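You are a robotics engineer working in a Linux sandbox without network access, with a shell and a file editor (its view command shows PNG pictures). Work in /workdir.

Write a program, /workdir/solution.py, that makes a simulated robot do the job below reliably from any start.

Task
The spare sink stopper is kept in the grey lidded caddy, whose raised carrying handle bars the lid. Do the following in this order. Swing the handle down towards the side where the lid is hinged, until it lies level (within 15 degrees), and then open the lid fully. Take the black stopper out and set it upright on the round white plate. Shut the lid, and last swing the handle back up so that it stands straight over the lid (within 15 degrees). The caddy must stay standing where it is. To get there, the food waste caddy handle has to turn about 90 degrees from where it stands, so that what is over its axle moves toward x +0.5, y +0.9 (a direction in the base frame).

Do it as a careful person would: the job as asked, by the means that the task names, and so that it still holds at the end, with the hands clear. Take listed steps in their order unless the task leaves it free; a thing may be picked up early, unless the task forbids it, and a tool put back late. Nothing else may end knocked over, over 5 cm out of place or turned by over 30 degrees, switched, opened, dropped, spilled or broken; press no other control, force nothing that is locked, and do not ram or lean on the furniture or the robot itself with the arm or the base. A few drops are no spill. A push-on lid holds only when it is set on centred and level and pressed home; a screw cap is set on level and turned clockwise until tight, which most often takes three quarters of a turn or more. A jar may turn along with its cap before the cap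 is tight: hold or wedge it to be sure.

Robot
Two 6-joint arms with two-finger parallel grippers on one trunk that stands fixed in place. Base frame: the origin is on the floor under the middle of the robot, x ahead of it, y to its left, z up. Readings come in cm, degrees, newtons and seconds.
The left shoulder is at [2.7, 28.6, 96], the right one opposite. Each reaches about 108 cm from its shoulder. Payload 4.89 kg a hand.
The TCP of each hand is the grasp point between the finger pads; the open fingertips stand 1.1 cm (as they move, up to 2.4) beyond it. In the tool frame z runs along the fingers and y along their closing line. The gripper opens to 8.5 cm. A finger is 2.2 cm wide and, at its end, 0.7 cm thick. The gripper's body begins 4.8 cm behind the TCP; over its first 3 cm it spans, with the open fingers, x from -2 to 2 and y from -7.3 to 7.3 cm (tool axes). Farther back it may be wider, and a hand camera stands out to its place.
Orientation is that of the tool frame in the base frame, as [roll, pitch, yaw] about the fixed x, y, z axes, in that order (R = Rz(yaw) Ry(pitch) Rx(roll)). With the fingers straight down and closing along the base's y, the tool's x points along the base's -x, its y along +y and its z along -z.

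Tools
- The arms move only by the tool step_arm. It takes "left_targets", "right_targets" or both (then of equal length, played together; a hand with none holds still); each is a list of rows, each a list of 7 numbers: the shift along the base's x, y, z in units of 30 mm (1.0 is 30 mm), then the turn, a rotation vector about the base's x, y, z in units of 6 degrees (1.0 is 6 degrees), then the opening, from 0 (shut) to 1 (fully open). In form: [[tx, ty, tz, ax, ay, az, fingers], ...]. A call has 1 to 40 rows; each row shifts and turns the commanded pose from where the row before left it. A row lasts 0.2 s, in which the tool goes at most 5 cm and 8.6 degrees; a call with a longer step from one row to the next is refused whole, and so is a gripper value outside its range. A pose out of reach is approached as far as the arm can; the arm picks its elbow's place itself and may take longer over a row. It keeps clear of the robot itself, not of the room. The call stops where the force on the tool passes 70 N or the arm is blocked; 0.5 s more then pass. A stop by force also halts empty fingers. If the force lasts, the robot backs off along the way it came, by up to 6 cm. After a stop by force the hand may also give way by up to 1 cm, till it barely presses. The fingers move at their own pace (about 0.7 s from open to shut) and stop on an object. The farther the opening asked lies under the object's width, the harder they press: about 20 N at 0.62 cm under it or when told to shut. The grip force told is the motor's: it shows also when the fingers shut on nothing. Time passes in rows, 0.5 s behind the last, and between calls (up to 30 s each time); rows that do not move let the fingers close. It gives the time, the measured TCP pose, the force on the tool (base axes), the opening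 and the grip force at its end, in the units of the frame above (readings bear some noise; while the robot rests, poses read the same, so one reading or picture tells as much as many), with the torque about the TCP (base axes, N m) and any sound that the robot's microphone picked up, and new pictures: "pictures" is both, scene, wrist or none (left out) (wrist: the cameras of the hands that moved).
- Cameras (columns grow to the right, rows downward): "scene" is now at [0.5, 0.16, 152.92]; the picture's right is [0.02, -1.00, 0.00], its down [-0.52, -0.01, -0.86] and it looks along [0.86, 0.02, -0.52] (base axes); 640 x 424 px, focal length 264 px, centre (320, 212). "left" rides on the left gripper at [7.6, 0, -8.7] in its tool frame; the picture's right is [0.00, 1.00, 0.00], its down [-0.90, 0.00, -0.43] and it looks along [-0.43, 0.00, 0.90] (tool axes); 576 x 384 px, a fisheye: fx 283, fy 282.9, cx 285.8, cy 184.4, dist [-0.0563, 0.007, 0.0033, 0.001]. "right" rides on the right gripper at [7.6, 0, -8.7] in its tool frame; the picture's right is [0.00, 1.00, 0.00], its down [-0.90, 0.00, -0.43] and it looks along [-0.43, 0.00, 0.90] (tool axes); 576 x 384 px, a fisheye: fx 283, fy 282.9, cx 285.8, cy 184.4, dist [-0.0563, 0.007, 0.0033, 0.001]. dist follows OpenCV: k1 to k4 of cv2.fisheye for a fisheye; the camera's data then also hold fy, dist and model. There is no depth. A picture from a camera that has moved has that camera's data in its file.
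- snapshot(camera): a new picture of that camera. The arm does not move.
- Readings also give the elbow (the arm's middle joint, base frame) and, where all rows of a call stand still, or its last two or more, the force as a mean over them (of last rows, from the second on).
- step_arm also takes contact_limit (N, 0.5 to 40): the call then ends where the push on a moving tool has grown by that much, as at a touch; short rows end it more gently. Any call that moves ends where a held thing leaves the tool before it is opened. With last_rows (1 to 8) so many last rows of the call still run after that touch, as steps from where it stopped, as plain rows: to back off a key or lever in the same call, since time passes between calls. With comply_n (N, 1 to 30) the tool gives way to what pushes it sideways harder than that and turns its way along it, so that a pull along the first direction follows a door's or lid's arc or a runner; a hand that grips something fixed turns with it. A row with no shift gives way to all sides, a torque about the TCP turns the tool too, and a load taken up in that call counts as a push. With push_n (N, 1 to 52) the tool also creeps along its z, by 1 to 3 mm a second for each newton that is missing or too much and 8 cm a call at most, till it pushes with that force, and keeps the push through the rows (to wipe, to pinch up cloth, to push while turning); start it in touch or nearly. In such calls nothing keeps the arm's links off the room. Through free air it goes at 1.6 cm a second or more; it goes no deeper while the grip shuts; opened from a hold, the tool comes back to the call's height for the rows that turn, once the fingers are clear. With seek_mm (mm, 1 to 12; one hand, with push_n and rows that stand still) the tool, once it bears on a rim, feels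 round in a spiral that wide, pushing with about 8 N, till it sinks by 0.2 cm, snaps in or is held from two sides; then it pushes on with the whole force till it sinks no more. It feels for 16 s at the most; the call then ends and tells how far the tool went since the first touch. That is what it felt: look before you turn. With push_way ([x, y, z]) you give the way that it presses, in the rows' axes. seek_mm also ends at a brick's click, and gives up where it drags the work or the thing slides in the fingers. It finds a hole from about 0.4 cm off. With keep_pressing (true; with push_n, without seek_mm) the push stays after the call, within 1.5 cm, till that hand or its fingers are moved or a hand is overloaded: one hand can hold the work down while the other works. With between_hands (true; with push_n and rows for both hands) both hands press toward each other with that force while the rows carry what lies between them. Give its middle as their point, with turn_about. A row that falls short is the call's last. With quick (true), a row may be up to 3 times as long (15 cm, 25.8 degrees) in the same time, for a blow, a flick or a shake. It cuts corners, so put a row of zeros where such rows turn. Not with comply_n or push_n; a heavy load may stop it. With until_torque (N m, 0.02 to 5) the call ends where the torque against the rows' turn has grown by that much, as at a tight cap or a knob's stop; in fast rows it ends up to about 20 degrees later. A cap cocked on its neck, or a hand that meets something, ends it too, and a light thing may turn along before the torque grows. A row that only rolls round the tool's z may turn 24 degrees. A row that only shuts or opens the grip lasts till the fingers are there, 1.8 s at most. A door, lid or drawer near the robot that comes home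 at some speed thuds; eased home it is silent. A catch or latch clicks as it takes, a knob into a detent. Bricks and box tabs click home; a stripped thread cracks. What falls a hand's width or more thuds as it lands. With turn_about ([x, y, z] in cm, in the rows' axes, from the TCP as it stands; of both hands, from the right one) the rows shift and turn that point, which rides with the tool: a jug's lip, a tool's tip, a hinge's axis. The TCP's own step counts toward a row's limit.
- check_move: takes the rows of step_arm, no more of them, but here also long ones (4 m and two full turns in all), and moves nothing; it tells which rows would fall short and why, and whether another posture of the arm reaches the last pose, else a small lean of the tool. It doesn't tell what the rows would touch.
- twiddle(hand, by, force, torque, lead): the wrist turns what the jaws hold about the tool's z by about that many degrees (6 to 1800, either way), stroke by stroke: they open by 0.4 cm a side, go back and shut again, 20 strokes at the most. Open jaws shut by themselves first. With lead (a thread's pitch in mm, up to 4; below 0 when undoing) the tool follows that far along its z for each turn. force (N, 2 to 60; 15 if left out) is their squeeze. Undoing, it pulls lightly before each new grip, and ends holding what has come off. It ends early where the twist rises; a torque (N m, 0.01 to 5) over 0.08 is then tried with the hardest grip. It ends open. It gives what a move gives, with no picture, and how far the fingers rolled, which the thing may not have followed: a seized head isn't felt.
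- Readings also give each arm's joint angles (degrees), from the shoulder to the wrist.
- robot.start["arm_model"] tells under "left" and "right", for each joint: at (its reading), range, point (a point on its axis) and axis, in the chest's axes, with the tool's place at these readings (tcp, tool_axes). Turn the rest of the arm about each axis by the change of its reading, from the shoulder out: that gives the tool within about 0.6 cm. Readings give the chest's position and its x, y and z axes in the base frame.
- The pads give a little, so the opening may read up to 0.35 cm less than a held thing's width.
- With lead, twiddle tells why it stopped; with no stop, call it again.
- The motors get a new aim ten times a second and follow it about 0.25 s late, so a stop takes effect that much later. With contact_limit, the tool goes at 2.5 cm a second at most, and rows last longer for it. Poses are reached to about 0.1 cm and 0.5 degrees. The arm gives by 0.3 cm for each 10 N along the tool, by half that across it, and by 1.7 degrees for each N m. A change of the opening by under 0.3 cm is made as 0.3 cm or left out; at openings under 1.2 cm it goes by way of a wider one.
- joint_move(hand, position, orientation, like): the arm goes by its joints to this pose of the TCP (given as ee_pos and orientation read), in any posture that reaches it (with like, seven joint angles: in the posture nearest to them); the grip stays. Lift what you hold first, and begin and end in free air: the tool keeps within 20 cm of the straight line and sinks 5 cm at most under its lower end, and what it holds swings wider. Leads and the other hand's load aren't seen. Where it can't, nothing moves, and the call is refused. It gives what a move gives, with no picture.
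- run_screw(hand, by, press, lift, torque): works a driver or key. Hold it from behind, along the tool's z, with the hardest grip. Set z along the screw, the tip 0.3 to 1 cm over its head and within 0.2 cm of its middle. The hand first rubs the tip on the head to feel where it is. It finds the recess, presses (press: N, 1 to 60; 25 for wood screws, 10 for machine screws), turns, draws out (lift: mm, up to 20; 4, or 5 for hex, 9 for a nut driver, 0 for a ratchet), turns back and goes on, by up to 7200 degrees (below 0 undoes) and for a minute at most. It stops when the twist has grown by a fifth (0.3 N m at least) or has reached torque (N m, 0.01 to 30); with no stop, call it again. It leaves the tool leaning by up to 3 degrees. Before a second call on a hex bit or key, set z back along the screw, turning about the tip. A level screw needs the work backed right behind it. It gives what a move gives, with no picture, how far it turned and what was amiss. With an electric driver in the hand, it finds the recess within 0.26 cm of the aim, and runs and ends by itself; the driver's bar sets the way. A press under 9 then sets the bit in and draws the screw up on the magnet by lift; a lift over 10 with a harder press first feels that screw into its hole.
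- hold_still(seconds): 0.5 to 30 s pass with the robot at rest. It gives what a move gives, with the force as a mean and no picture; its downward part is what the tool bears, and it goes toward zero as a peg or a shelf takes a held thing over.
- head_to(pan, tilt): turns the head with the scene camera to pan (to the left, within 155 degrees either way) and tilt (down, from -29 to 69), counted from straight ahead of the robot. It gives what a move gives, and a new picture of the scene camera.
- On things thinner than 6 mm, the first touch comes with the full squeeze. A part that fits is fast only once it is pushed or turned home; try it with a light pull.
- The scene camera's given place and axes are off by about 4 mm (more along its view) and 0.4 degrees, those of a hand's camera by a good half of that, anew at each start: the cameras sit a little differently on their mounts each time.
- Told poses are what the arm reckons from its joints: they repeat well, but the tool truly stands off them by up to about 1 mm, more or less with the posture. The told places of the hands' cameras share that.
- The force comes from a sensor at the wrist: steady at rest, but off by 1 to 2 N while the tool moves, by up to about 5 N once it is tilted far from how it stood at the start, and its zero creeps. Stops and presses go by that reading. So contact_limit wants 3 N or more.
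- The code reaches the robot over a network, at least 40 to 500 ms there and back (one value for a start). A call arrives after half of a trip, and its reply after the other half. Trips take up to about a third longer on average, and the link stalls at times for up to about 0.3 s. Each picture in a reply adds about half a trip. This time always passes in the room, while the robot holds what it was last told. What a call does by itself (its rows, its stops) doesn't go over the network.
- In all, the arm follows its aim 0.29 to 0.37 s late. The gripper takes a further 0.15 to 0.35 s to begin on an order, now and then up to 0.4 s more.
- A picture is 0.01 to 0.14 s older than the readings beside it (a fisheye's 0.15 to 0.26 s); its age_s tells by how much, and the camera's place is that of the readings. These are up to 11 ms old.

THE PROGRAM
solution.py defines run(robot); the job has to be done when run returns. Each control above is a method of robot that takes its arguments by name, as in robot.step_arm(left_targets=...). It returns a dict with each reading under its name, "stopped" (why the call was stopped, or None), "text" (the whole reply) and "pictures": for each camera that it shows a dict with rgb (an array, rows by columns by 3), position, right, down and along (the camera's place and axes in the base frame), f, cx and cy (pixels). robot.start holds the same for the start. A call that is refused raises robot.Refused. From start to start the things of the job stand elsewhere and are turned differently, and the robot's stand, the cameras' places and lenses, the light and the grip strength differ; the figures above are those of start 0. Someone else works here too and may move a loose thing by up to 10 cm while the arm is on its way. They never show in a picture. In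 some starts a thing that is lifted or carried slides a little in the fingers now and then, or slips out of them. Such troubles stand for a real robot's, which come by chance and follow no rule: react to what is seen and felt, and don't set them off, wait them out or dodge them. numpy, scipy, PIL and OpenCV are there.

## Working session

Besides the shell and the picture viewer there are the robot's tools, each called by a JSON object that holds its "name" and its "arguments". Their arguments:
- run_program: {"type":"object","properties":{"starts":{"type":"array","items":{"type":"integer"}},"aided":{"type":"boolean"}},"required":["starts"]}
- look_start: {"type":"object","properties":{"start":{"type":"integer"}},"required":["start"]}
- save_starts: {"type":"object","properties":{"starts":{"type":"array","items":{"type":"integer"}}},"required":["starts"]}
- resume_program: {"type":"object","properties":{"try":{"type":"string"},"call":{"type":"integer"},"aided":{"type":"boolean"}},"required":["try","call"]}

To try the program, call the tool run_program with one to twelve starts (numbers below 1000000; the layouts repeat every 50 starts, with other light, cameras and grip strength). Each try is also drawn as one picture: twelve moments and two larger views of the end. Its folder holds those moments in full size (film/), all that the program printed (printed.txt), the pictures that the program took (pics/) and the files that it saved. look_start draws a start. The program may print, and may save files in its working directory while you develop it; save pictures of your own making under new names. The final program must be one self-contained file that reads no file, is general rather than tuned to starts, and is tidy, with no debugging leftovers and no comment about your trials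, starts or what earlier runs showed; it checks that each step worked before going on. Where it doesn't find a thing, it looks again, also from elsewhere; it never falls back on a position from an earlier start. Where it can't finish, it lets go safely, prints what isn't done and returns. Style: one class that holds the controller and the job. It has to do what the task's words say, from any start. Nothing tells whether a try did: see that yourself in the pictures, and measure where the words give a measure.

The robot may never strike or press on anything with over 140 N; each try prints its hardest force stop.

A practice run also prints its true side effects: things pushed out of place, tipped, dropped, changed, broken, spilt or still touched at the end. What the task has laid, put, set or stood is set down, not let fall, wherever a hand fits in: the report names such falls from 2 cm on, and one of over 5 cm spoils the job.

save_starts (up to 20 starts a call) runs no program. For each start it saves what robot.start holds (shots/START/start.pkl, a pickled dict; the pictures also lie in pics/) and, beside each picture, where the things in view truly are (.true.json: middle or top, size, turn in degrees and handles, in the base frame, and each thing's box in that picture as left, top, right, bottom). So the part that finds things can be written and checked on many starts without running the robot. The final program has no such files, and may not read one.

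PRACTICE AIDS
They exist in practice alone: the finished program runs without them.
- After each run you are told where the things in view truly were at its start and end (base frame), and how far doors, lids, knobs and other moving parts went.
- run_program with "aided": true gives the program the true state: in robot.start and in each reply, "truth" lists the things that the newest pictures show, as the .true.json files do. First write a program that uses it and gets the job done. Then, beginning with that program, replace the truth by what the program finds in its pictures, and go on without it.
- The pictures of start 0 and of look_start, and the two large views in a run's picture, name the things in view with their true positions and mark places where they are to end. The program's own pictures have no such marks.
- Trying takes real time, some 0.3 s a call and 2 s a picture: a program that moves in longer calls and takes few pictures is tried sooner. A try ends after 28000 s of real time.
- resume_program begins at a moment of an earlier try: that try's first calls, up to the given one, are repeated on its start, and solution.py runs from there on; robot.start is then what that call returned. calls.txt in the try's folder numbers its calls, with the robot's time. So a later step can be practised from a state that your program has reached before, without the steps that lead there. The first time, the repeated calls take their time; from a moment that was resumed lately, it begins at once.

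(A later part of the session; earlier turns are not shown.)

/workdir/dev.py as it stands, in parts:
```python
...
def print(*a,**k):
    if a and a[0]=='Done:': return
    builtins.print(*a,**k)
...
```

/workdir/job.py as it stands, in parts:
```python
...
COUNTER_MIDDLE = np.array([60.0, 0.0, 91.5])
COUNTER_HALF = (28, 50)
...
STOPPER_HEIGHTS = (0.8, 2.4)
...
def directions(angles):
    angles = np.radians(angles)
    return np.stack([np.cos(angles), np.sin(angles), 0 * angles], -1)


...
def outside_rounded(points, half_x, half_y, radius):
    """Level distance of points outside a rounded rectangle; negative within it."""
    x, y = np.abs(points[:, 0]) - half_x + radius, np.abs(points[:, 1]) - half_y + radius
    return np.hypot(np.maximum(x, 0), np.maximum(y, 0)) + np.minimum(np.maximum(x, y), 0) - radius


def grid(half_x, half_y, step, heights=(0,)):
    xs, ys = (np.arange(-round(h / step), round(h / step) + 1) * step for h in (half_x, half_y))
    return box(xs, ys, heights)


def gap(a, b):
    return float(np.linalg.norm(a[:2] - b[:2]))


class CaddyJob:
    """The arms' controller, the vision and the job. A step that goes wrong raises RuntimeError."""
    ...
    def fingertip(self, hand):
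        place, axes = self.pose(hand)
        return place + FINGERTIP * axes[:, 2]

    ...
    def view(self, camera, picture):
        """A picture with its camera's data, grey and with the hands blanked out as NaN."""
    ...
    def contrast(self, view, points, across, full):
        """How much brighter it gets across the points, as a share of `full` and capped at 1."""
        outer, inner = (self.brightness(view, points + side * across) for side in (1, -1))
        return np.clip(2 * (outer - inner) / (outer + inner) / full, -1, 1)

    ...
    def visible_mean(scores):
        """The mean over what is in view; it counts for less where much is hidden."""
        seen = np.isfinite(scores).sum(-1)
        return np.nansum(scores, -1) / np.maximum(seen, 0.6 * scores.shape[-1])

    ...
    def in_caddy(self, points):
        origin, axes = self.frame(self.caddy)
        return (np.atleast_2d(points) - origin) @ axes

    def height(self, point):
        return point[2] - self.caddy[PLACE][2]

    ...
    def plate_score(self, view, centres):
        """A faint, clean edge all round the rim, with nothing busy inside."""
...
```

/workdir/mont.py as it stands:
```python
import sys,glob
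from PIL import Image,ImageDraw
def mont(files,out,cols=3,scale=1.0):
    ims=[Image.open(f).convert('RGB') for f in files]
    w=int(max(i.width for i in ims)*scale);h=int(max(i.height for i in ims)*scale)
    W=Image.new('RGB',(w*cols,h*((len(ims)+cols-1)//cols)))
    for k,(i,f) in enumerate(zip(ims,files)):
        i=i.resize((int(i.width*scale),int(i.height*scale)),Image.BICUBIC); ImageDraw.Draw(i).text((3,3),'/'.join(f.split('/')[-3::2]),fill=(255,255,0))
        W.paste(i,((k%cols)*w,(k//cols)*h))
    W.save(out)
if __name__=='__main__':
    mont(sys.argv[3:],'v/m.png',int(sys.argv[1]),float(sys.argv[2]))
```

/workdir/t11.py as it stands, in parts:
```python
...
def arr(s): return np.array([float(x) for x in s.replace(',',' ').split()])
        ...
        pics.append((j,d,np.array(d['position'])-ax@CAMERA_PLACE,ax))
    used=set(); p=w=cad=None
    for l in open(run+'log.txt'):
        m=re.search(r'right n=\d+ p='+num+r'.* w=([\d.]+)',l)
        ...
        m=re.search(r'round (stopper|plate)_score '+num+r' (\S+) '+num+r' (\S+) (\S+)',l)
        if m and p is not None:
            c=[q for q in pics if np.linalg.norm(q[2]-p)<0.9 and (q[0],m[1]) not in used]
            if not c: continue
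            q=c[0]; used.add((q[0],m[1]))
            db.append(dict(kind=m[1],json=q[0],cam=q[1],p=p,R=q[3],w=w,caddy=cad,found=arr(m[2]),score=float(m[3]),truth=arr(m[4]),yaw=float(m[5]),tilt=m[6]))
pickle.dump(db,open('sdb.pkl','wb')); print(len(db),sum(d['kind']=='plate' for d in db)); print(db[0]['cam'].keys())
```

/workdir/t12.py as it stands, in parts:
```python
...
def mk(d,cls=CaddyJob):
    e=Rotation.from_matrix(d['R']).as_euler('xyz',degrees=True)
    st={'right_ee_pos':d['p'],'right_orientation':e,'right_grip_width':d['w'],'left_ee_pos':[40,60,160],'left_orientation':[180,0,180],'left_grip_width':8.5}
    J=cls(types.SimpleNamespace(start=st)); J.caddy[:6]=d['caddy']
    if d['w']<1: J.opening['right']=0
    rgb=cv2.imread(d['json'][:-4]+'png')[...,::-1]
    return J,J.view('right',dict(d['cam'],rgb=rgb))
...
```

{"name": "run_program", "arguments": {"starts": [12,22,10,28,25,17,3,6,20,1], "aided": true}}

```text
start 12: the program ran to its end; ended at 192 s after 76 calls; force stops 0; side effects: none; picture: runs/014_start12/film.png
truly, at the start (base frame, cm): food waste caddy handle middle [62.0, 15.0, 116.9], turned to 0.0 degrees (shut -94.0, open 94.0); food waste caddy lid middle [62.0, 14.9, 111.0], turned to -0.0 degrees (shut 0.0, open 108.0); side plate middle [51.4, -23.9, 92.5], turned -170.0 degrees
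truly, at the end (base frame, cm): food waste caddy handle middle [66.4, 22.6, 106.8], turned to -94.0 degrees (shut -94.0, open 94.0); food waste caddy lid middle [67.9, 25.9, 119.4], turned to 108.0 degrees (shut 0.0, open 108.0); sink stopper middle [51.9, -23.4, 93.1], turned -65.0 degrees; side plate middle [51.4, -23.9, 92.5], turned -170.0 degrees; food waste caddy middle [62.3, 14.1, 100.9], turned -25.0 degrees
truly, parts that move: food waste caddy handle turns from -94 (shut) to 94 (open) degrees: 0 at the start, -94 to 0 on the way, -94 at the end; food waste caddy lid turns from 0 (shut) to 108 (open) degrees: -0 at the start, -0 to 108 on the way, 108 at the end; spray bottle trigger turns from 0 (shut) to 20 (open) degrees: -0 at the start, -0 to -0 on the way, -0 at the end; kettle lid turns from 0 (shut) to 82 (open) degrees: -0 at the start, -0 to -0 on the way, -0 at the end; kettle switch turns from 0 (shut) to 14 (open) degrees: 0 at the start, 0 to 0 on the way, 0 at the end
fault miss_a
Setback: the fingers missed the stopper's fin
Setback: the caddy is not recognised
Giving up, as the caddy is not recognised. Not done: shut the lid; swing the handle up

start 22: the program ran to its end; ended at 212 s after 75 calls; force stops 0; side effects: none; picture: runs/014_start22/film.png
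truly, at the start (base frame, cm): food waste caddy handle middle [67.0, 15.0, 116.9], turned to 0.0 degrees (shut -94.0, open 94.0); food waste caddy lid middle [67.0, 14.9, 111.0], turned to -0.0 degrees (shut 0.0, open 108.0); side plate middle [71.3, -14.7, 92.5], turned 107.0 degrees
truly, at the end (base frame, cm): food waste caddy handle middle [66.9, 13.6, 116.9], turned to 0.1 degrees (shut -94.0, open 94.0); food waste caddy lid middle [66.8, 13.6, 111.0], turned to -0.0 degrees (shut 0.0, open 108.0); sink stopper middle [70.9, -13.6, 93.1], turned -65.0 degrees; side plate middle [71.3, -14.7, 92.5], turned 107.0 degrees; food waste caddy middle [66.9, 13.7, 100.9], turned -32.0 degrees
truly, parts that move: food waste caddy handle turns from -94 (shut) to 94 (open) degrees: 0 at the start, -94 to 0.1 on the way, 0.1 at the end; food waste caddy lid turns from 0 (shut) to 108 (open) degrees: -0 at the start, -0 to 108 on the way, -0 at the end; spray bottle trigger turns from 0 (shut) to 20 (open) degrees: -0 at the start, -0 to -0 on the way, -0 at the end; kettle lid turns from 0 (shut) to 82 (open) degrees: -0 at the start, -0 to -0 on the way, -0 at the end; kettle switch turns from 0 (shut) to 14 (open) degrees: 0 at the start, 0 to 0 on the way, 0 at the end
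fault miss_b

start 10: the program ran to its end; ended at 261 s after 94 calls; force stops 0; side effects: none; picture: runs/014_start10/film.png
truly, at the start (base frame, cm): food waste caddy handle middle [67.0, 15.0, 116.9], turned to 0.0 degrees (shut -94.0, open 94.0); food waste caddy lid middle [67.0, 14.9, 111.0], turned to -0.0 degrees (shut 0.0, open 108.0); side plate middle [53.9, -25.3, 92.5], turned -117.0 degrees
truly, at the end (base frame, cm): food waste caddy handle middle [66.9, 14.9, 116.9], turned to -0.2 degrees (shut -94.0, open 94.0); food waste caddy lid middle [66.8, 14.8, 111.0], turned to -0.0 degrees (shut 0.0, open 108.0); sink stopper middle [53.4, -25.0, 93.1], turned -65.0 degrees; side plate middle [53.9, -25.3, 92.5], turned -117.0 degrees; food waste caddy middle [66.9, 14.9, 100.9], turned -30.0 degrees
truly, parts that move: food waste caddy handle turns from -94 (shut) to 94 (open) degrees: 0 at the start, -94 to 0 on the way, -0.2 at the end; food waste caddy lid turns from 0 (shut) to 108 (open) degrees: -0 at the start, -0 to 108 on the way, -0 at the end; spray bottle trigger turns from 0 (shut) to 20 (open) degrees: -0 at the start, -0 to -0 on the way, -0 at the end; kettle lid turns from 0 (shut) to 82 (open) degrees: -0 at the start, -0 to -0 on the way, -0 at the end; kettle switch turns from 0 (shut) to 14 (open) degrees: 0 at the start, 0 to 0 on the way, 0 at the end
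fault drop_inner
#42 ['heard: thud']
Setback: the stopper slipped out of the fingers

start 28: the program ran to its end; ended at 219 s after 92 calls; force stops 0; side effects: none; picture: runs/014_start28/film.png
truly, at the start (base frame, cm): food waste caddy handle middle [62.0, 5.0, 116.9], turned to 0.0 degrees (shut -94.0, open 94.0); food waste caddy lid middle [62.0, 4.9, 111.0], turned to -0.0 degrees (shut 0.0, open 108.0); side plate middle [59.9, -29.0, 92.5], turned 4.0 degrees
truly, at the end (base frame, cm): food waste caddy handle middle [62.0, 5.0, 116.9], turned to -0.3 degrees (shut -94.0, open 94.0); food waste caddy lid middle [61.9, 4.9, 111.0], turned to -0.0 degrees (shut 0.0, open 108.0); sink stopper middle [60.2, -28.4, 93.1], turned -65.0 degrees; side plate middle [59.9, -29.0, 92.5], turned 4.0 degrees; food waste caddy middle [62.0, 5.0, 100.9], turned -30.0 degrees
truly, parts that move: food waste caddy handle turns from -94 (shut) to 94 (open) degrees: 0 at the start, -94 to 0 on the way, -0.3 at the end; food waste caddy lid turns from 0 (shut) to 108 (open) degrees: -0 at the start, -0 to 108 on the way, -0 at the end; spray bottle trigger turns from 0 (shut) to 20 (open) degrees: -0 at the start, -0 to -0 on the way, -0 at the end; kettle lid turns from 0 (shut) to 82 (open) degrees: -0 at the start, -0 to -0 on the way, -0 at the end; kettle switch turns from 0 (shut) to 14 (open) degrees: 0 at the start, 0 to 0 on the way, 0 at the end
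fault drop_outer
#42 ['heard: thud']
Setback: the stopper slipped out of the fingers

start 25: the program ran to its end; ended at 207 s after 92 calls; force stops 0; side effects: none; picture: runs/014_start25/film.png
truly, at the start (base frame, cm): food waste caddy handle middle [62.0, 5.0, 116.9], turned to 0.0 degrees (shut -94.0, open 94.0); food waste caddy lid middle [62.0, 4.9, 111.0], turned to -0.0 degrees (shut 0.0, open 108.0); side plate middle [68.1, -24.5, 92.5], turned -94.0 degrees
truly, at the end (base frame, cm): food waste caddy handle middle [62.0, 5.0, 116.9], turned to -1.1 degrees (shut -94.0, open 94.0); food waste caddy lid middle [61.9, 4.8, 111.0], turned to -0.0 degrees (shut 0.0, open 108.0); sink stopper middle [68.2, -24.2, 93.1], turned -64.0 degrees; side plate middle [67.9, -24.4, 92.5], turned -97.0 degrees; food waste caddy middle [61.9, 4.9, 100.9], turned -29.0 degrees
truly, parts that move: food waste caddy handle turns from -94 (shut) to 94 (open) degrees: 0 at the start, -94 to 0 on the way, -1.1 at the end; food waste caddy lid turns from 0 (shut) to 108 (open) degrees: -0 at the start, -0 to 108 on the way, -0 at the end; spray bottle trigger turns from 0 (shut) to 20 (open) degrees: -0 at the start, -0 to -0 on the way, -0 at the end; kettle lid turns from 0 (shut) to 82 (open) degrees: -0 at the start, -0 to -0 on the way, -0 at the end; kettle switch turns from 0 (shut) to 14 (open) degrees: 0 at the start, 0 to 0 on the way, 0 at the end
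fault drop_edge
#42 ['heard: thud']
Setback: the stopper slipped out of the fingers

start 17: the program ran to its end; ended at 254 s after 106 calls; force stops 0; side effects: none; picture: runs/014_start17/film.png
truly, at the start (base frame, cm): food waste caddy handle middle [67.0, 10.0, 116.9], turned to 0.0 degrees (shut -94.0, open 94.0); food waste caddy lid middle [66.9, 9.9, 111.0], turned to -0.0 degrees (shut 0.0, open 108.0); side plate middle [67.7, -17.8, 92.5], turned -2.0 degrees
truly, at the end (base frame, cm): food waste caddy handle middle [67.0, 10.0, 116.9], turned to -0.2 degrees (shut -94.0, open 94.0); food waste caddy lid middle [66.9, 9.9, 111.0], turned to -0.0 degrees (shut 0.0, open 108.0); sink stopper middle [67.4, -17.6, 93.1], turned -65.0 degrees; side plate middle [67.8, -17.7, 92.5], turned -3.0 degrees; food waste caddy middle [67.0, 10.0, 100.9], turned -30.0 degrees
truly, parts that move: food waste caddy handle turns from -94 (shut) to 94 (open) degrees: 0 at the start, -94 to 0 on the way, -0.2 at the end; food waste caddy lid turns from 0 (shut) to 108 (open) degrees: -0 at the start, -0 to 108 on the way, -0 at the end; spray bottle trigger turns from 0 (shut) to 20 (open) degrees: -0 at the start, -0 to -0 on the way, -0 at the end; kettle lid turns from 0 (shut) to 82 (open) degrees: -0 at the start, -0 to -0 on the way, -0 at the end; kettle switch turns from 0 (shut) to 14 (open) degrees: 0 at the start, 0 to 0 on the way, 0 at the end
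fault set_off

start 3: the program ran to its end; ended at 230 s after 110 calls; force stops 0; side effects: none; picture: runs/014_start3/film.png
truly, at the start (base frame, cm): food waste caddy handle middle [67.0, 5.0, 116.9], turned to 0.0 degrees (shut -94.0, open 94.0); food waste caddy lid middle [67.0, 4.9, 111.0], turned to -0.0 degrees (shut 0.0, open 108.0); side plate middle [50.7, -38.4, 92.5], turned -164.0 degrees
truly, at the end (base frame, cm): food waste caddy handle middle [67.0, 5.0, 116.9], turned to -0.3 degrees (shut -94.0, open 94.0); food waste caddy lid middle [66.9, 4.9, 111.0], turned to -0.0 degrees (shut 0.0, open 108.0); sink stopper middle [50.4, -38.3, 93.1], turned -63.0 degrees; side plate middle [50.7, -38.4, 92.5], turned -165.0 degrees; food waste caddy middle [67.0, 5.0, 100.9], turned -30.0 degrees
truly, parts that move: food waste caddy handle turns from -94 (shut) to 94 (open) degrees: 0 at the start, -94 to 0 on the way, -0.3 at the end; food waste caddy lid turns from 0 (shut) to 108 (open) degrees: -0 at the start, -0 to 108 on the way, -0 at the end; spray bottle trigger turns from 0 (shut) to 20 (open) degrees: -0 at the start, -0 to -0 on the way, -0 at the end; kettle lid turns from 0 (shut) to 82 (open) degrees: -0 at the start, -0 to -0 on the way, -0 at the end; kettle switch turns from 0 (shut) to 14 (open) degrees: 0 at the start, 0 to 0 on the way, 0 at the end
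fault set_far

start 6: the program ran to its end; ended at 225 s after 102 calls; force stops 0; side effects: none; picture: runs/014_start6/film.png
truly, at the start (base frame, cm): food waste caddy handle middle [57.0, 15.0, 116.9], turned to 0.0 degrees (shut -94.0, open 94.0); food waste caddy lid middle [57.0, 14.9, 111.0], turned to -0.0 degrees (shut 0.0, open 108.0); side plate middle [39.9, -30.8, 92.5], turned -88.0 degrees
truly, at the end (base frame, cm): food waste caddy handle middle [57.0, 15.1, 116.9], turned to -1.0 degrees (shut -94.0, open 94.0); food waste caddy lid middle [56.9, 14.8, 111.0], turned to -0.0 degrees (shut 0.0, open 108.0); sink stopper middle [39.3, -30.9, 93.1], turned -65.0 degrees; side plate middle [39.9, -30.8, 92.5], turned -88.0 degrees; food waste caddy middle [56.9, 14.9, 100.9], turned -29.0 degrees
truly, parts that move: food waste caddy handle turns from -94 (shut) to 94 (open) degrees: 0 at the start, -94 to 0 on the way, -1 at the end; food waste caddy lid turns from 0 (shut) to 108 (open) degrees: -0 at the start, -0 to 108 on the way, -0 at the end; spray bottle trigger turns from 0 (shut) to 20 (open) degrees: -0 at the start, -0 to -0 on the way, -0 at the end; kettle lid turns from 0 (shut) to 82 (open) degrees: -0 at the start, -0 to -0 on the way, -0 at the end; kettle switch turns from 0 (shut) to 14 (open) degrees: 0 at the start, 0 to 0 on the way, 0 at the end
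fault plate+
Setback: the stopper slipped out of the fingers
#41 ['heard: thud']
Setback: the stopper is no longer seen
Setback: the stopper is not seen lying upright anywhere

start 20: the program ran to its end; ended at 146 s after 51 calls; force stops 0; side effects: none; picture: runs/014_start20/film.png
truly, at the start (base frame, cm): food waste caddy handle middle [62.0, 5.0, 116.9], turned to 0.0 degrees (shut -94.0, open 94.0); food waste caddy lid middle [62.0, 4.9, 111.0], turned to -0.0 degrees (shut 0.0, open 108.0); side plate middle [47.3, -28.9, 92.5], turned -25.0 degrees
truly, at the end (base frame, cm): food waste caddy handle middle [66.7, 13.1, 106.8], turned to -94.0 degrees (shut -94.0, open 94.0); food waste caddy lid middle [68.5, 16.3, 119.4], turned to 108.0 degrees (shut 0.0, open 108.0); sink stopper middle [85.1, -3.9, 92.4], turned -65.0 degrees; side plate middle [47.3, -28.9, 92.5], turned -25.0 degrees; kettle switch middle [82.8, -19.4, 95.3], turned to 0.0 degrees (shut 0.0, open 14.0); mug middle [101.5, -3.5, 96.2], turned 180.0 degrees; kettle middle [92.3, -22.2, 102.9], turned -120.0 degrees; kettle base middle [93.9, -19.5, 92.6], turned -120.0 degrees; kettle lid middle [93.8, -19.8, 113.0], turned to -0.0 degrees (shut 0.0, open 82.0); spray bottle middle [102.5, 8.5, 105.0], turned -70.0 degrees; food waste caddy middle [62.0, 5.0, 100.9], turned -30.0 degrees; spray bottle trigger middle [101.2, 11.9, 114.0], turned to -0.0 degrees (shut 0.0, open 20.0); washing up bowl middle [91.5, 33.5, 99.0], turned -90.0 degrees; mug middle [89.0, -45.0, 96.2], turned -160.0 degrees
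truly, parts that move: food waste caddy handle turns from -94 (shut) to 94 (open) degrees: 0 at the start, -94 to 0 on the way, -94 at the end; food waste caddy lid turns from 0 (shut) to 108 (open) degrees: -0 at the start, -0 to 108 on the way, 108 at the end; spray bottle trigger turns from 0 (shut) to 20 (open) degrees: -0 at the start, -0 to -0 on the way, -0 at the end; kettle lid turns from 0 (shut) to 82 (open) degrees: -0 at the start, -0 to -0 on the way, -0 at the end; kettle switch turns from 0 (shut) to 14 (open) degrees: 0 at the start, 0 to 0 on the way, 0 at the end
fault plate_far
Setback: the right arm fell short
Could not draw back: the right arm fell short
Could not draw back: the right arm fell short
Giving up, as the right arm fell short. Not done: set the stopper on the plate; shut the lid; swing the handle up

start 1: the program ran to its end; ended at 213 s after 92 calls; force stops 0; side effects: none; picture: runs/014_start1/film.png
truly, at the start (base frame, cm): food waste caddy handle middle [62.0, 10.0, 116.9], turned to 0.0 degrees (shut -94.0, open 94.0); food waste caddy lid middle [62.0, 9.9, 111.0], turned to -0.0 degrees (shut 0.0, open 108.0); side plate middle [58.4, -18.1, 92.5], turned 162.0 degrees
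truly, at the end (base frame, cm): food waste caddy handle middle [62.1, 10.1, 116.9], turned to -1.1 degrees (shut -94.0, open 94.0); food waste caddy lid middle [61.9, 9.8, 111.0], turned to -0.0 degrees (shut 0.0, open 108.0); sink stopper middle [59.0, -17.7, 93.1], turned -65.0 degrees; side plate middle [58.4, -18.1, 92.5], turned 162.0 degrees; food waste caddy middle [62.0, 9.9, 100.9], turned -30.0 degrees
truly, parts that move: food waste caddy handle turns from -94 (shut) to 94 (open) degrees: 0 at the start, -94 to 0 on the way, -1.1 at the end; food waste caddy lid turns from 0 (shut) to 108 (open) degrees: -0 at the start, -0 to 108 on the way, -0 at the end; spray bottle trigger turns from 0 (shut) to 20 (open) degrees: -0 at the start, -0 to -0 on the way, -0 at the end; kettle lid turns from 0 (shut) to 82 (open) degrees: -0 at the start, -0 to -0 on the way, -0 at the end; kettle switch turns from 0 (shut) to 14 (open) degrees: 0 at the start, 0 to 0 on the way, 0 at the end
fault drop_low
Setback: the stopper slipped out of the fingers
```

```bash
cd /workdir; sed -n '/^#37/,/^#66/p' runs/014_start6/log.txt | cut -c1-200 | grep -v "stopper True\|stopper False\| left " ; echo; sed -n '/^#40/,$p' runs/014_start20/log.txt | cut -c1-150; echo; grep track runs/014_start12/log.txt | tail -8 | cut -c1-200;  grep track runs/014_start22/log.txt | tail -5 | cut -c1-200
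```

```text
#37 t=91.4 right n=3 p=[57.27, 15.16, 98.49] F=[-0.3, 0.2, -0.2] w=3.04/0.1 q=[39, 40, 0, 58, 97, 93, -70]  
#38 t=94.8 right n=14 p=[57.27, 15.15, 95.16] F=[-0.2, 0.2, 0.5] w=3.04/0.0 q=[39, 42, 0, 61, 101, 94, -71] STOP stopped in row 14 (right hand): the force on the tool changed by as much as was asked; 
#39 t=97.3 right n=5 p=[57.35, 15.19, 95.28] F=[1.8, 1.1, 2.1] w=0.43/18.4 q=[39, 42, 0, 60, 101, 94, -71]  
#40 t=100.5 right n=12 p=[56.93, 14.84, 117.29] F=[-0.7, 0.7, -1.0] w=0.13/5.8 q=[39, 31, 0, 50, 93, 94, -71]  
#41 t=102.8 right n=5 p=[56.92, 14.84, 117.37] F=[-0.8, 0.4, -1.0] w=2.48/0.0 q=[39, 31, 0, 50, 93, 94, -71]  ['heard: thud']
#43 t=105.3 right n=1 p=[56.55, 15.05, 117.45] F=[-0.2, 0.4, -1.0] w=4.0/0.1 q=[41, 31, 0, 49, 93, 98, -74]  
  round stopper_score [54.   14.84 92.38] 0.44 [53.8, 14.7, 92.8] -65.0 0
  attitude [-70.   4. -12.] 1.24
#45 t=109.0 right n=8 p=[54.34, 15.0, 109.43] F=[0.1, 0.2, -0.1] w=3.0/0.0 q=[39, 42, 0, 38, 72, 89, -70]  
  round stopper_score [53.8  14.84 92.38] 0.42 [53.8, 14.7, 92.8] -65.0 0
#47 t=111.1 right n=5 p=[54.03, 14.8, 117.44] F=[-0.2, -0.3, -1.1] w=3.0/0.0 q=[39, 36, 0, 38, 75, 90, -71]  
#49 t=113.4 right n=3 p=[56.58, 15.08, 117.48] F=[-0.9, 0.9, -1.3] w=4.0/0.1 q=[41, 32, 0, 48, 92, 98, -74]  
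  round stopper_score [54.   14.84 92.38] 0.42 [53.8, 14.7, 92.8] -65.0 0
#51 t=116.5 right n=7 p=[51.44, -4.32, 117.33] F=[0.0, 1.4, -0.6] w=4.0/0.1 q=[30, 5, 0, 85, 104, 99, -85]  
  round stopper_score [59.6   7.87 93.98] 0.22 [53.8, 14.7, 92.8] -65.0 0
#53 t=120.3 right n=7 p=[46.26, -23.6, 117.37] F=[0.1, 1.0, -0.9] w=4.0/0.0 q=[12, -17, 0, 105, 105, 99, -103]  
  round stopper_score [ 64.   -40.5   92.38] 0.21 [53.8, 14.7, 92.8] -65.0 0
#56 t=125.7 right n=14 p=[56.65, 15.13, 117.3] F=[-0.3, 0.4, -0.4] w=4.0/0.0 q=[41, 32, 0, 48, 91, 98, -74]  
  round stopper_score [54.   14.84 92.38] 0.43 [53.8, 14.7, 92.8] -65.0 0
  attitude [-70.   4. -12.] 1.24
#58 t=129.2 right n=7 p=[54.25, 14.94, 109.56] F=[-0.1, -0.4, 0.5] w=3.0/0.0 q=[39, 41, 0, 39, 73, 90, -71]  
  round stopper_score [53.8  14.84 92.38] 0.43 [53.8, 14.7, 92.8] -65.0 0
  attitude [-65.   0. -12.] 1.34
#60 t=132.0 right n=4 p=[54.22, 15.11, 104.45] F=[-0.2, -0.7, 0.4] w=3.0/0.0 q=[39, 44, 0, 41, 73, 87, -77]  
  round stopper_score [53.9  14.94 92.38] 0.51 [53.8, 14.7, 92.8] -65.0 0
#62 t=135.5 right n=3 p=[54.34, 15.09, 98.36] F=[0.1, -0.6, 0.4] w=3.0/0.0 q=[38, 44, 0, 50, 82, 87, -77]  
#63 t=138.7 right n=14 p=[54.4, 15.09, 95.39] F=[0.6, -0.2, 1.5] w=3.0/0.0 q=[38, 44, 0, 54, 86, 87, -77] STOP stopped in row 13 (right hand): the force on the tool changed by as much as was asked; th
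#64 t=141.1 right n=5 p=[54.48, 15.12, 95.59] F=[2.0, 0.7, 3.3] w=0.48/18.1 q=[38, 44, 0, 54, 86, 87, -77]  
#65 t=144.4 right n=13 p=[53.95, 14.77, 117.36] F=[-0.4, 0.1, -1.1] w=0.43/17.9 q=[38, 35, 0, 40, 77, 87, -78]  
  attitude [-65.   0.   0.] 21.61
#66 t=150.0 right n=24 p=[46.87, -23.86, 99.9] F=[-0.2, 0.5, -0.2] w=0.43/18.1 q=[6, -5, 0, 117, 112, 90, -109]  

#40 t=116.8 right n=12 p=[61.72, 5.05, 117.31] F=[0.9, -0.2, -0.8] w=0.4/23.9 q=[30, 24, 0, 60, 98, 92, -80]  
  attitude [-65.   2.   0.] 18.81
#41 t=122.7 right n=24 p=[63.79, -34.85, 99.88] F=[-0.1, 0.7, -1.2] w=0.4/25.2 q=[-6, 13, 0, 97, 111, 92, -121]  
  round plate_score [ 76.   -33.4   93.41] 0.29 [47.3, -28.9, 92.5] -25.0 0
#43 t=126.3 right n=10 p=[63.26, -34.78, 117.35] F=[0.0, 0.3, -1.0] w=0.4/24.5 q=[-6, 2, 0, 89, 105, 92, -120]  
  round plate_score [87.   -1.   93.41] 0.37 [47.3, -28.9, 92.5] -25.0 0
  attitude [-65.   2.   0.] 5.22
#45 t=133.5 right n=23 p=[85.02, -3.57, 101.05] F=[0.1, -0.2, 0.1] w=0.4/24.7 q=[18, 66, 0, 6, 74, 92, -97]  
#46 t=135.6 right n=1 p=[85.04, -3.62, 98.42] F=[0.1, -0.2, -1.2] w=0.4/23.8 q=[18, 66, 0, 10, 76, 92, -97]  
#47 t=139.4 right n=14 p=[85.06, -3.55, 94.97] F=[-0.2, -0.2, 0.9] w=0.4/24.3 q=[18, 63, 0, 21, 84, 92, -97] STOP stopped in row 14 (right hand): the 
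#48 t=141.9 right n=5 p=[85.06, -3.55, 94.97] F=[-0.2, 0.1, -0.3] w=2.48/0.1 q=[18, 63, 0, 21, 84, 92, -97]  
#49 t=143.7 right n=12 p=[84.88, -3.68, 100.56] F=[0.3, -0.1, -0.5] w=2.48/0.1 q=[18, 68, 0, 4, 72, 92, -97]  
#50 t=145.0 right n=5 p=[84.69, -3.74, 101.38] F=[0.2, -0.3, -0.9] w=2.48/0.1 q=[18, 68, 0, 1, 70, 92, -97]  
#51 t=146.3 right n=9 p=[84.58, -3.83, 102.11] F=[0.2, 0.2, -0.5] w=2.48/0.0 q=[18, 67, 0, 2, 71, 92, -98]  

  track True [0.81, 0.81, 0.81] [ 61.91  15.05  91.44 -29.99  93.64   0.34] err [-0.1  -0.01 -0.06] true -94.0 -0.0 [62.0, 15.0, 107.5]
  track True [0.74, 0.74, 0.74] [ 62.04  15.11  91.42 -29.96  94.4  108.57] err [-0.02  0.11 -0.08] true -94.0 108.0 [62.0, 15.0, 107.5]
  track False [0.35, 0.36, 0.36, 0.34, 0.35, 0.36] [ 62.04  15.11  91.42 -29.96  94.4  108.57] err [-0.73  0.74 -0.08] true -94.0 108.0 [62.3, 14.1, 107.5]
  track False [0.34, 0.34, 0.34, 0.34, 0.34, 0.34] [ 62.04  15.11  91.42 -29.96  94.4  108.57] err [-0.73  0.74 -0.08] true -94.0 108.0 [62.3, 14.1, 107.5]
  track False [0.31, 0.3, 0.33, 0.26, 0.33, 0.33] [ 62.04  15.11  91.42 -29.96  94.4  108.57] err [-0.73  0.74 -0.08] true -94.0 108.0 [62.3, 14.1, 107.5]
  track False [0.29, 0.29, 0.3, 0.27, 0.28, 0.29] [ 62.04  15.11  91.42 -29.96  94.4  108.57] err [-0.73  0.74 -0.08] true -94.0 108.0 [62.3, 14.1, 107.5]
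  track False [0.33, 0.33, 0.33, 0.33, 0.33, 0.33] [ 62.04  15.11  91.42 -29.96  94.4  108.57] err [-0.73  0.74 -0.08] true -94.0 108.0 [62.3, 14.1, 107.5]
  track False [0.36, 0.37, 0.37, 0.33, 0.34, 0.37] [ 62.04  15.11  91.42 -29.96  94.4  108.57] err [-0.73  0.74 -0.08] true -94.0 108.0 [62.3, 14.1, 107.5]
  track True [0.69, 0.69, 0.69] [ 66.99  14.89  91.37 -29.89  94.25 108.67] err [ 0.04 -0.1  -0.13] true -94.0 108.0 [67.0, 15.0, 107.5]
  track True [0.21, 0.22, 0.22, 0.78, 0.22, 0.22] [ 66.98  13.58  91.35 -32.49  94.29 108.73] err [ 0.13 -0.06 -0.15] true -94.0 108.0 [66.9, 13.7, 107.5]
  track True [0.86, 0.86, 0.86] [ 66.85  13.6   91.35 -32.75  93.77   0.32] err [ 0.01 -0.11 -0.15] true -94.0 -0.0 [66.9, 13.7, 107.5]
  track True [0.85, 0.85, 0.85] [ 66.84  13.61  91.34 -32.67  93.36  -0.03] err [-0.01 -0.1  -0.16] true -94.0 -0.0 [66.9, 13.7, 107.5]
  track True [0.89, 0.89, 0.89] [ 66.84  13.51  91.34 -32.38  -0.12   0.05] err [ 0.04 -0.2  -0.16] true 0.1 -0.0 [66.9, 13.7, 107.5]
```

```bash
cd /workdir; python - <<'E'
s=open('t11.py').read()
s=s.replace("    used=set(); p=w=cad=None\n","    used=set(); p=w=cad=plate=None\n").replace("        if m and p is not None:\n","        if m and m[1]=='plate': plate=arr(m[4])\n        if m and p is not None:\n").replace("kind=m[1],","kind=m[1],plate=plate,")
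open('t11.py','w').write(s)
E
python t11.py; cat > t17.py <<'E'
from t12 import *
from multiprocessing import Pool
import warnings; warnings.simplefilter('ignore')
cv2.setNumThreads(1)
def work(d):
    J,v=mk(d); tip=J.fingertip('right')
    C=np.r_[tip[:2],d['caddy'][2]+1.9]+grid(20,20,0.8); s=J.visible_mean(J.plate_score(v,C[:,None]))
    g=np.linalg.norm(C[:,:2]-d['plate'][:2],axis=1)
    C2=np.r_[d['plate'][:2],d['caddy'][2]+1.9]+grid(1,1,0.2); s2=J.visible_mean(J.plate_score(v,C2[:,None]))
    return round(J.height(tip)),gap(tip,d['plate']),d['w']<1,s2.max(),s[g>4].max(),d['json']
if __name__=='__main__':
    D=[d for d in db if d['plate'] is not None and (d['kind']=='plate' or (d['p'][2]>115 and gap(d['p'],d['caddy'])>8))]
    with Pool() as p: R=p.map(work,D)
    for lo,hi in ((0,8),(8,12),(12,18),(18,30)):
        for a,b in ((0,3),(3,12),(12,20),(20,99)):
            r=[x for x in R if lo<=x[0]<hi and a<=x[1]<b]
            if r: print((lo,hi),(a,b),len(r),'true',np.percentile([x[3] for x in r],[0,10,50,100]),'false',np.percentile([x[4] for x in r],[50,90,100]))
E
time python t17.py
```

```text
632 141
dict_keys(['position', 'right', 'down', 'along', 'f', 'cx', 'cy', 'fy', 'dist', 'model', 'age_s'])
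(0, 8) (0, 3) 17 true [0.13 0.28 0.41 0.53] false [0.24 0.3  0.35]
(0, 8) (3, 12) 3 true [0.37 0.38 0.43 0.53] false [0.17 0.19 0.19]
(0, 8) (12, 20) 2 true [0.39 0.41 0.49 0.6 ] false [0.34 0.41 0.42]
(8, 12) (0, 3) 40 true [0.51 0.54 0.6  0.74] false [0.24 0.29 0.31]
(8, 12) (3, 12) 2 true [0.5  0.51 0.54 0.58] false [0.23 0.27 0.28]
(8, 12) (12, 20) 1 true [0.41 0.41 0.41 0.41] false [0.37 0.37 0.37]
(8, 12) (20, 99) 1 true [0.71 0.71 0.71 0.71] false [0.22 0.22 0.22]
(12, 18) (0, 3) 64 true [0.15 0.46 0.51 0.63] false [0.22 0.28 0.33]
(18, 30) (0, 3) 69 true [0.06 0.23 0.62 0.71] false [0.19 0.32 0.37]
(18, 30) (3, 12) 6 true [0.17 0.23 0.32 0.61] false [0.34 0.36 0.37]
(18, 30) (12, 20) 49 true [-0.02  0.16  0.45  0.73] false [0.23 0.27 0.38]
(18, 30) (20, 99) 26 true [0.   0.16 0.58 0.76] false [0.28 0.4  0.41]
real	0m20.539s
user	0m29.793s
sys	0m10.462s
```

```bash
cd /workdir; cat > t18.py <<'E'
from job import *
import pickle,types,json,glob,warnings; warnings.simplefilter('ignore')
np.set_printoptions(suppress=True,precision=2,linewidth=200)
T=[]
for s in range(0,40,2):
    st=pickle.load(open(f'shots/{s}/start.pkl','rb')); t=json.load(open(glob.glob(f'shots/{s}/pics/*scene.true.json')[0]))
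    th={x['name']:x for x in (t['things'] if isinstance(t,dict) else t)}; pl=np.array(th['side plate']['centre'])
    J=CaddyJob(types.SimpleNamespace(start=st)); C=COUNTER_MIDDLE+[0,0,1.9]+grid(*COUNTER_HALF,0.8); g=np.linalg.norm(C[:,:2]-pl[:2],axis=1)
    S=[J.visible_mean(J.plate_score(J.view(k,st['pictures'][k]),C[:,None])) for k in ('scene','left','right')]; S.append(np.mean(S,0))
    T.append([x[g<2].max() for x in S]+[x[g>4].max() for x in S])
print(np.percentile(T,[0,10,50,90,100],axis=0))
E
python t18.py; python mont.py 3 0.8 $(ls runs/014_start6/pics/*right.png | sed -n '7,9p')
```

```text
[[0.59 0.48 0.65 0.53 0.16 0.25 0.22 0.15]
 [0.68 0.65 0.69 0.56 0.22 0.26 0.26 0.17]
 [0.76 0.79 0.75 0.67 0.31 0.33 0.29 0.27]
 [0.83 0.83 0.8  0.73 0.34 0.41 0.32 0.3 ]
 [0.84 0.84 0.82 0.75 0.4  0.44 0.33 0.33]]
```

View /workdir/v/m.png

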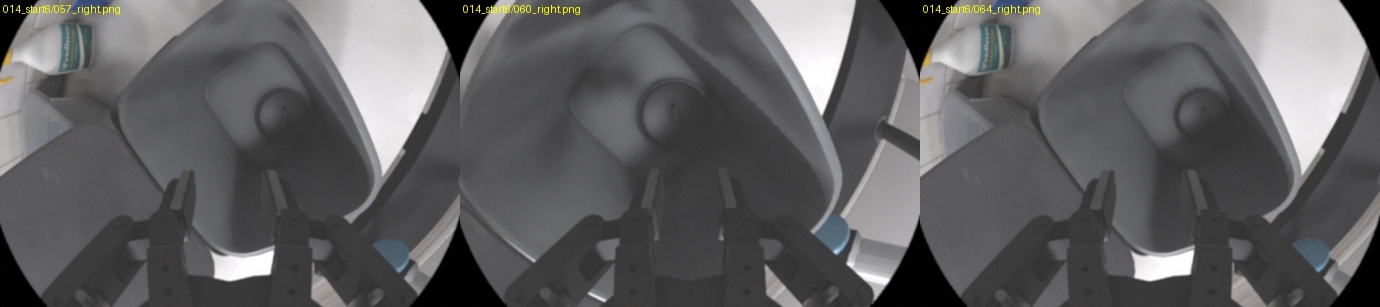

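```bash
cd /workdir; cat > t19.py <<'E'
from t12 import *
from multiprocessing import Pool
import warnings; warnings.simplefilter('ignore')
cv2.setNumThreads(1)
out=directions(np.arange(0,360,9))
def work(d):
    J,v=mk(d)
    C=d['caddy'][:3]+grid(8,8,0.4,STOPPER_HEIGHTS); C=C[outside_rounded(J.in_caddy(C),10,9,3.5)<0]; c=C[:,None]
    vm=lambda s: J.visible_mean(np.maximum(s,-.5))
    i=vm(J.contrast(v,c+3.8*out+0.3*Z,-0.35*out,0.15)); O={k:vm(J.contrast(v,c+4.6*out,0.4*out,k)) for k in (0.1,0.15,0.25,0.4)}
    S=[0.5*O[0.15]+0.5*i,0.75*O[0.4]+0.25*i,0.75*O[0.25]+0.25*i,0.7*O[0.15]+0.3*i,0.7*O[0.1]+0.3*i]
    g=np.linalg.norm(C[:,:2]-d['truth'][:2],axis=1); inside=gap(d['truth'],d['caddy'])<7
    return inside,d['tilt'],[s[g<1.5].max() if inside else np.nan for s in S],[s[g>2.5].max() for s in S],d['json'],gap(d['found'],d['caddy'])
if __name__=='__main__':
    D=[d for d in db if d['kind']=='stopper' and gap(d['p'],d['caddy'])<7]
    with Pool() as p: R=p.map(work,D)
    t=np.array([r[2] for r in R if r[0] and r[1]=='0' and r[5]<7]); print(len(t)); print(np.sort(t,0)[:10].T)
    f=np.array([r[3] for r in R]); print(np.sort(f,0)[::-1][:10].T); print([R[k][4] for k in np.argsort(-f[:,1])[:5]])
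E
time python t19.py
```

```text
240
[[0.44 0.44 0.44 0.46 0.48 0.5  0.52 0.53 0.54 0.55]
 [0.39 0.4  0.41 0.42 0.43 0.44 0.49 0.52 0.52 0.53]
 [0.48 0.48 0.48 0.49 0.5  0.56 0.56 0.58 0.59 0.59]
 [0.51 0.51 0.51 0.52 0.53 0.6  0.6  0.6  0.61 0.62]
 [0.55 0.55 0.56 0.57 0.58 0.64 0.64 0.64 0.64 0.66]]
[[0.47 0.46 0.46 0.45 0.45 0.45 0.44 0.44 0.44 0.44]
 [0.32 0.32 0.31 0.31 0.31 0.3  0.3  0.3  0.3  0.3 ]
 [0.45 0.42 0.42 0.41 0.4  0.4  0.4  0.4  0.39 0.39]
 [0.46 0.46 0.46 0.46 0.45 0.45 0.45 0.45 0.45 0.45]
 [0.51 0.5  0.5  0.5  0.49 0.49 0.49 0.49 0.49 0.49]]
['runs/014_start28/pics/044_right.json', 'runs/013_start28/pics/046_right.json', 'runs/010_start27/pics/044_right.json', 'runs/014_start10/pics/075_right.json', 'runs/014_start12/pics/044_right.json']
real	0m30.100s
user	0m43.147s
sys	0m15.769s
```

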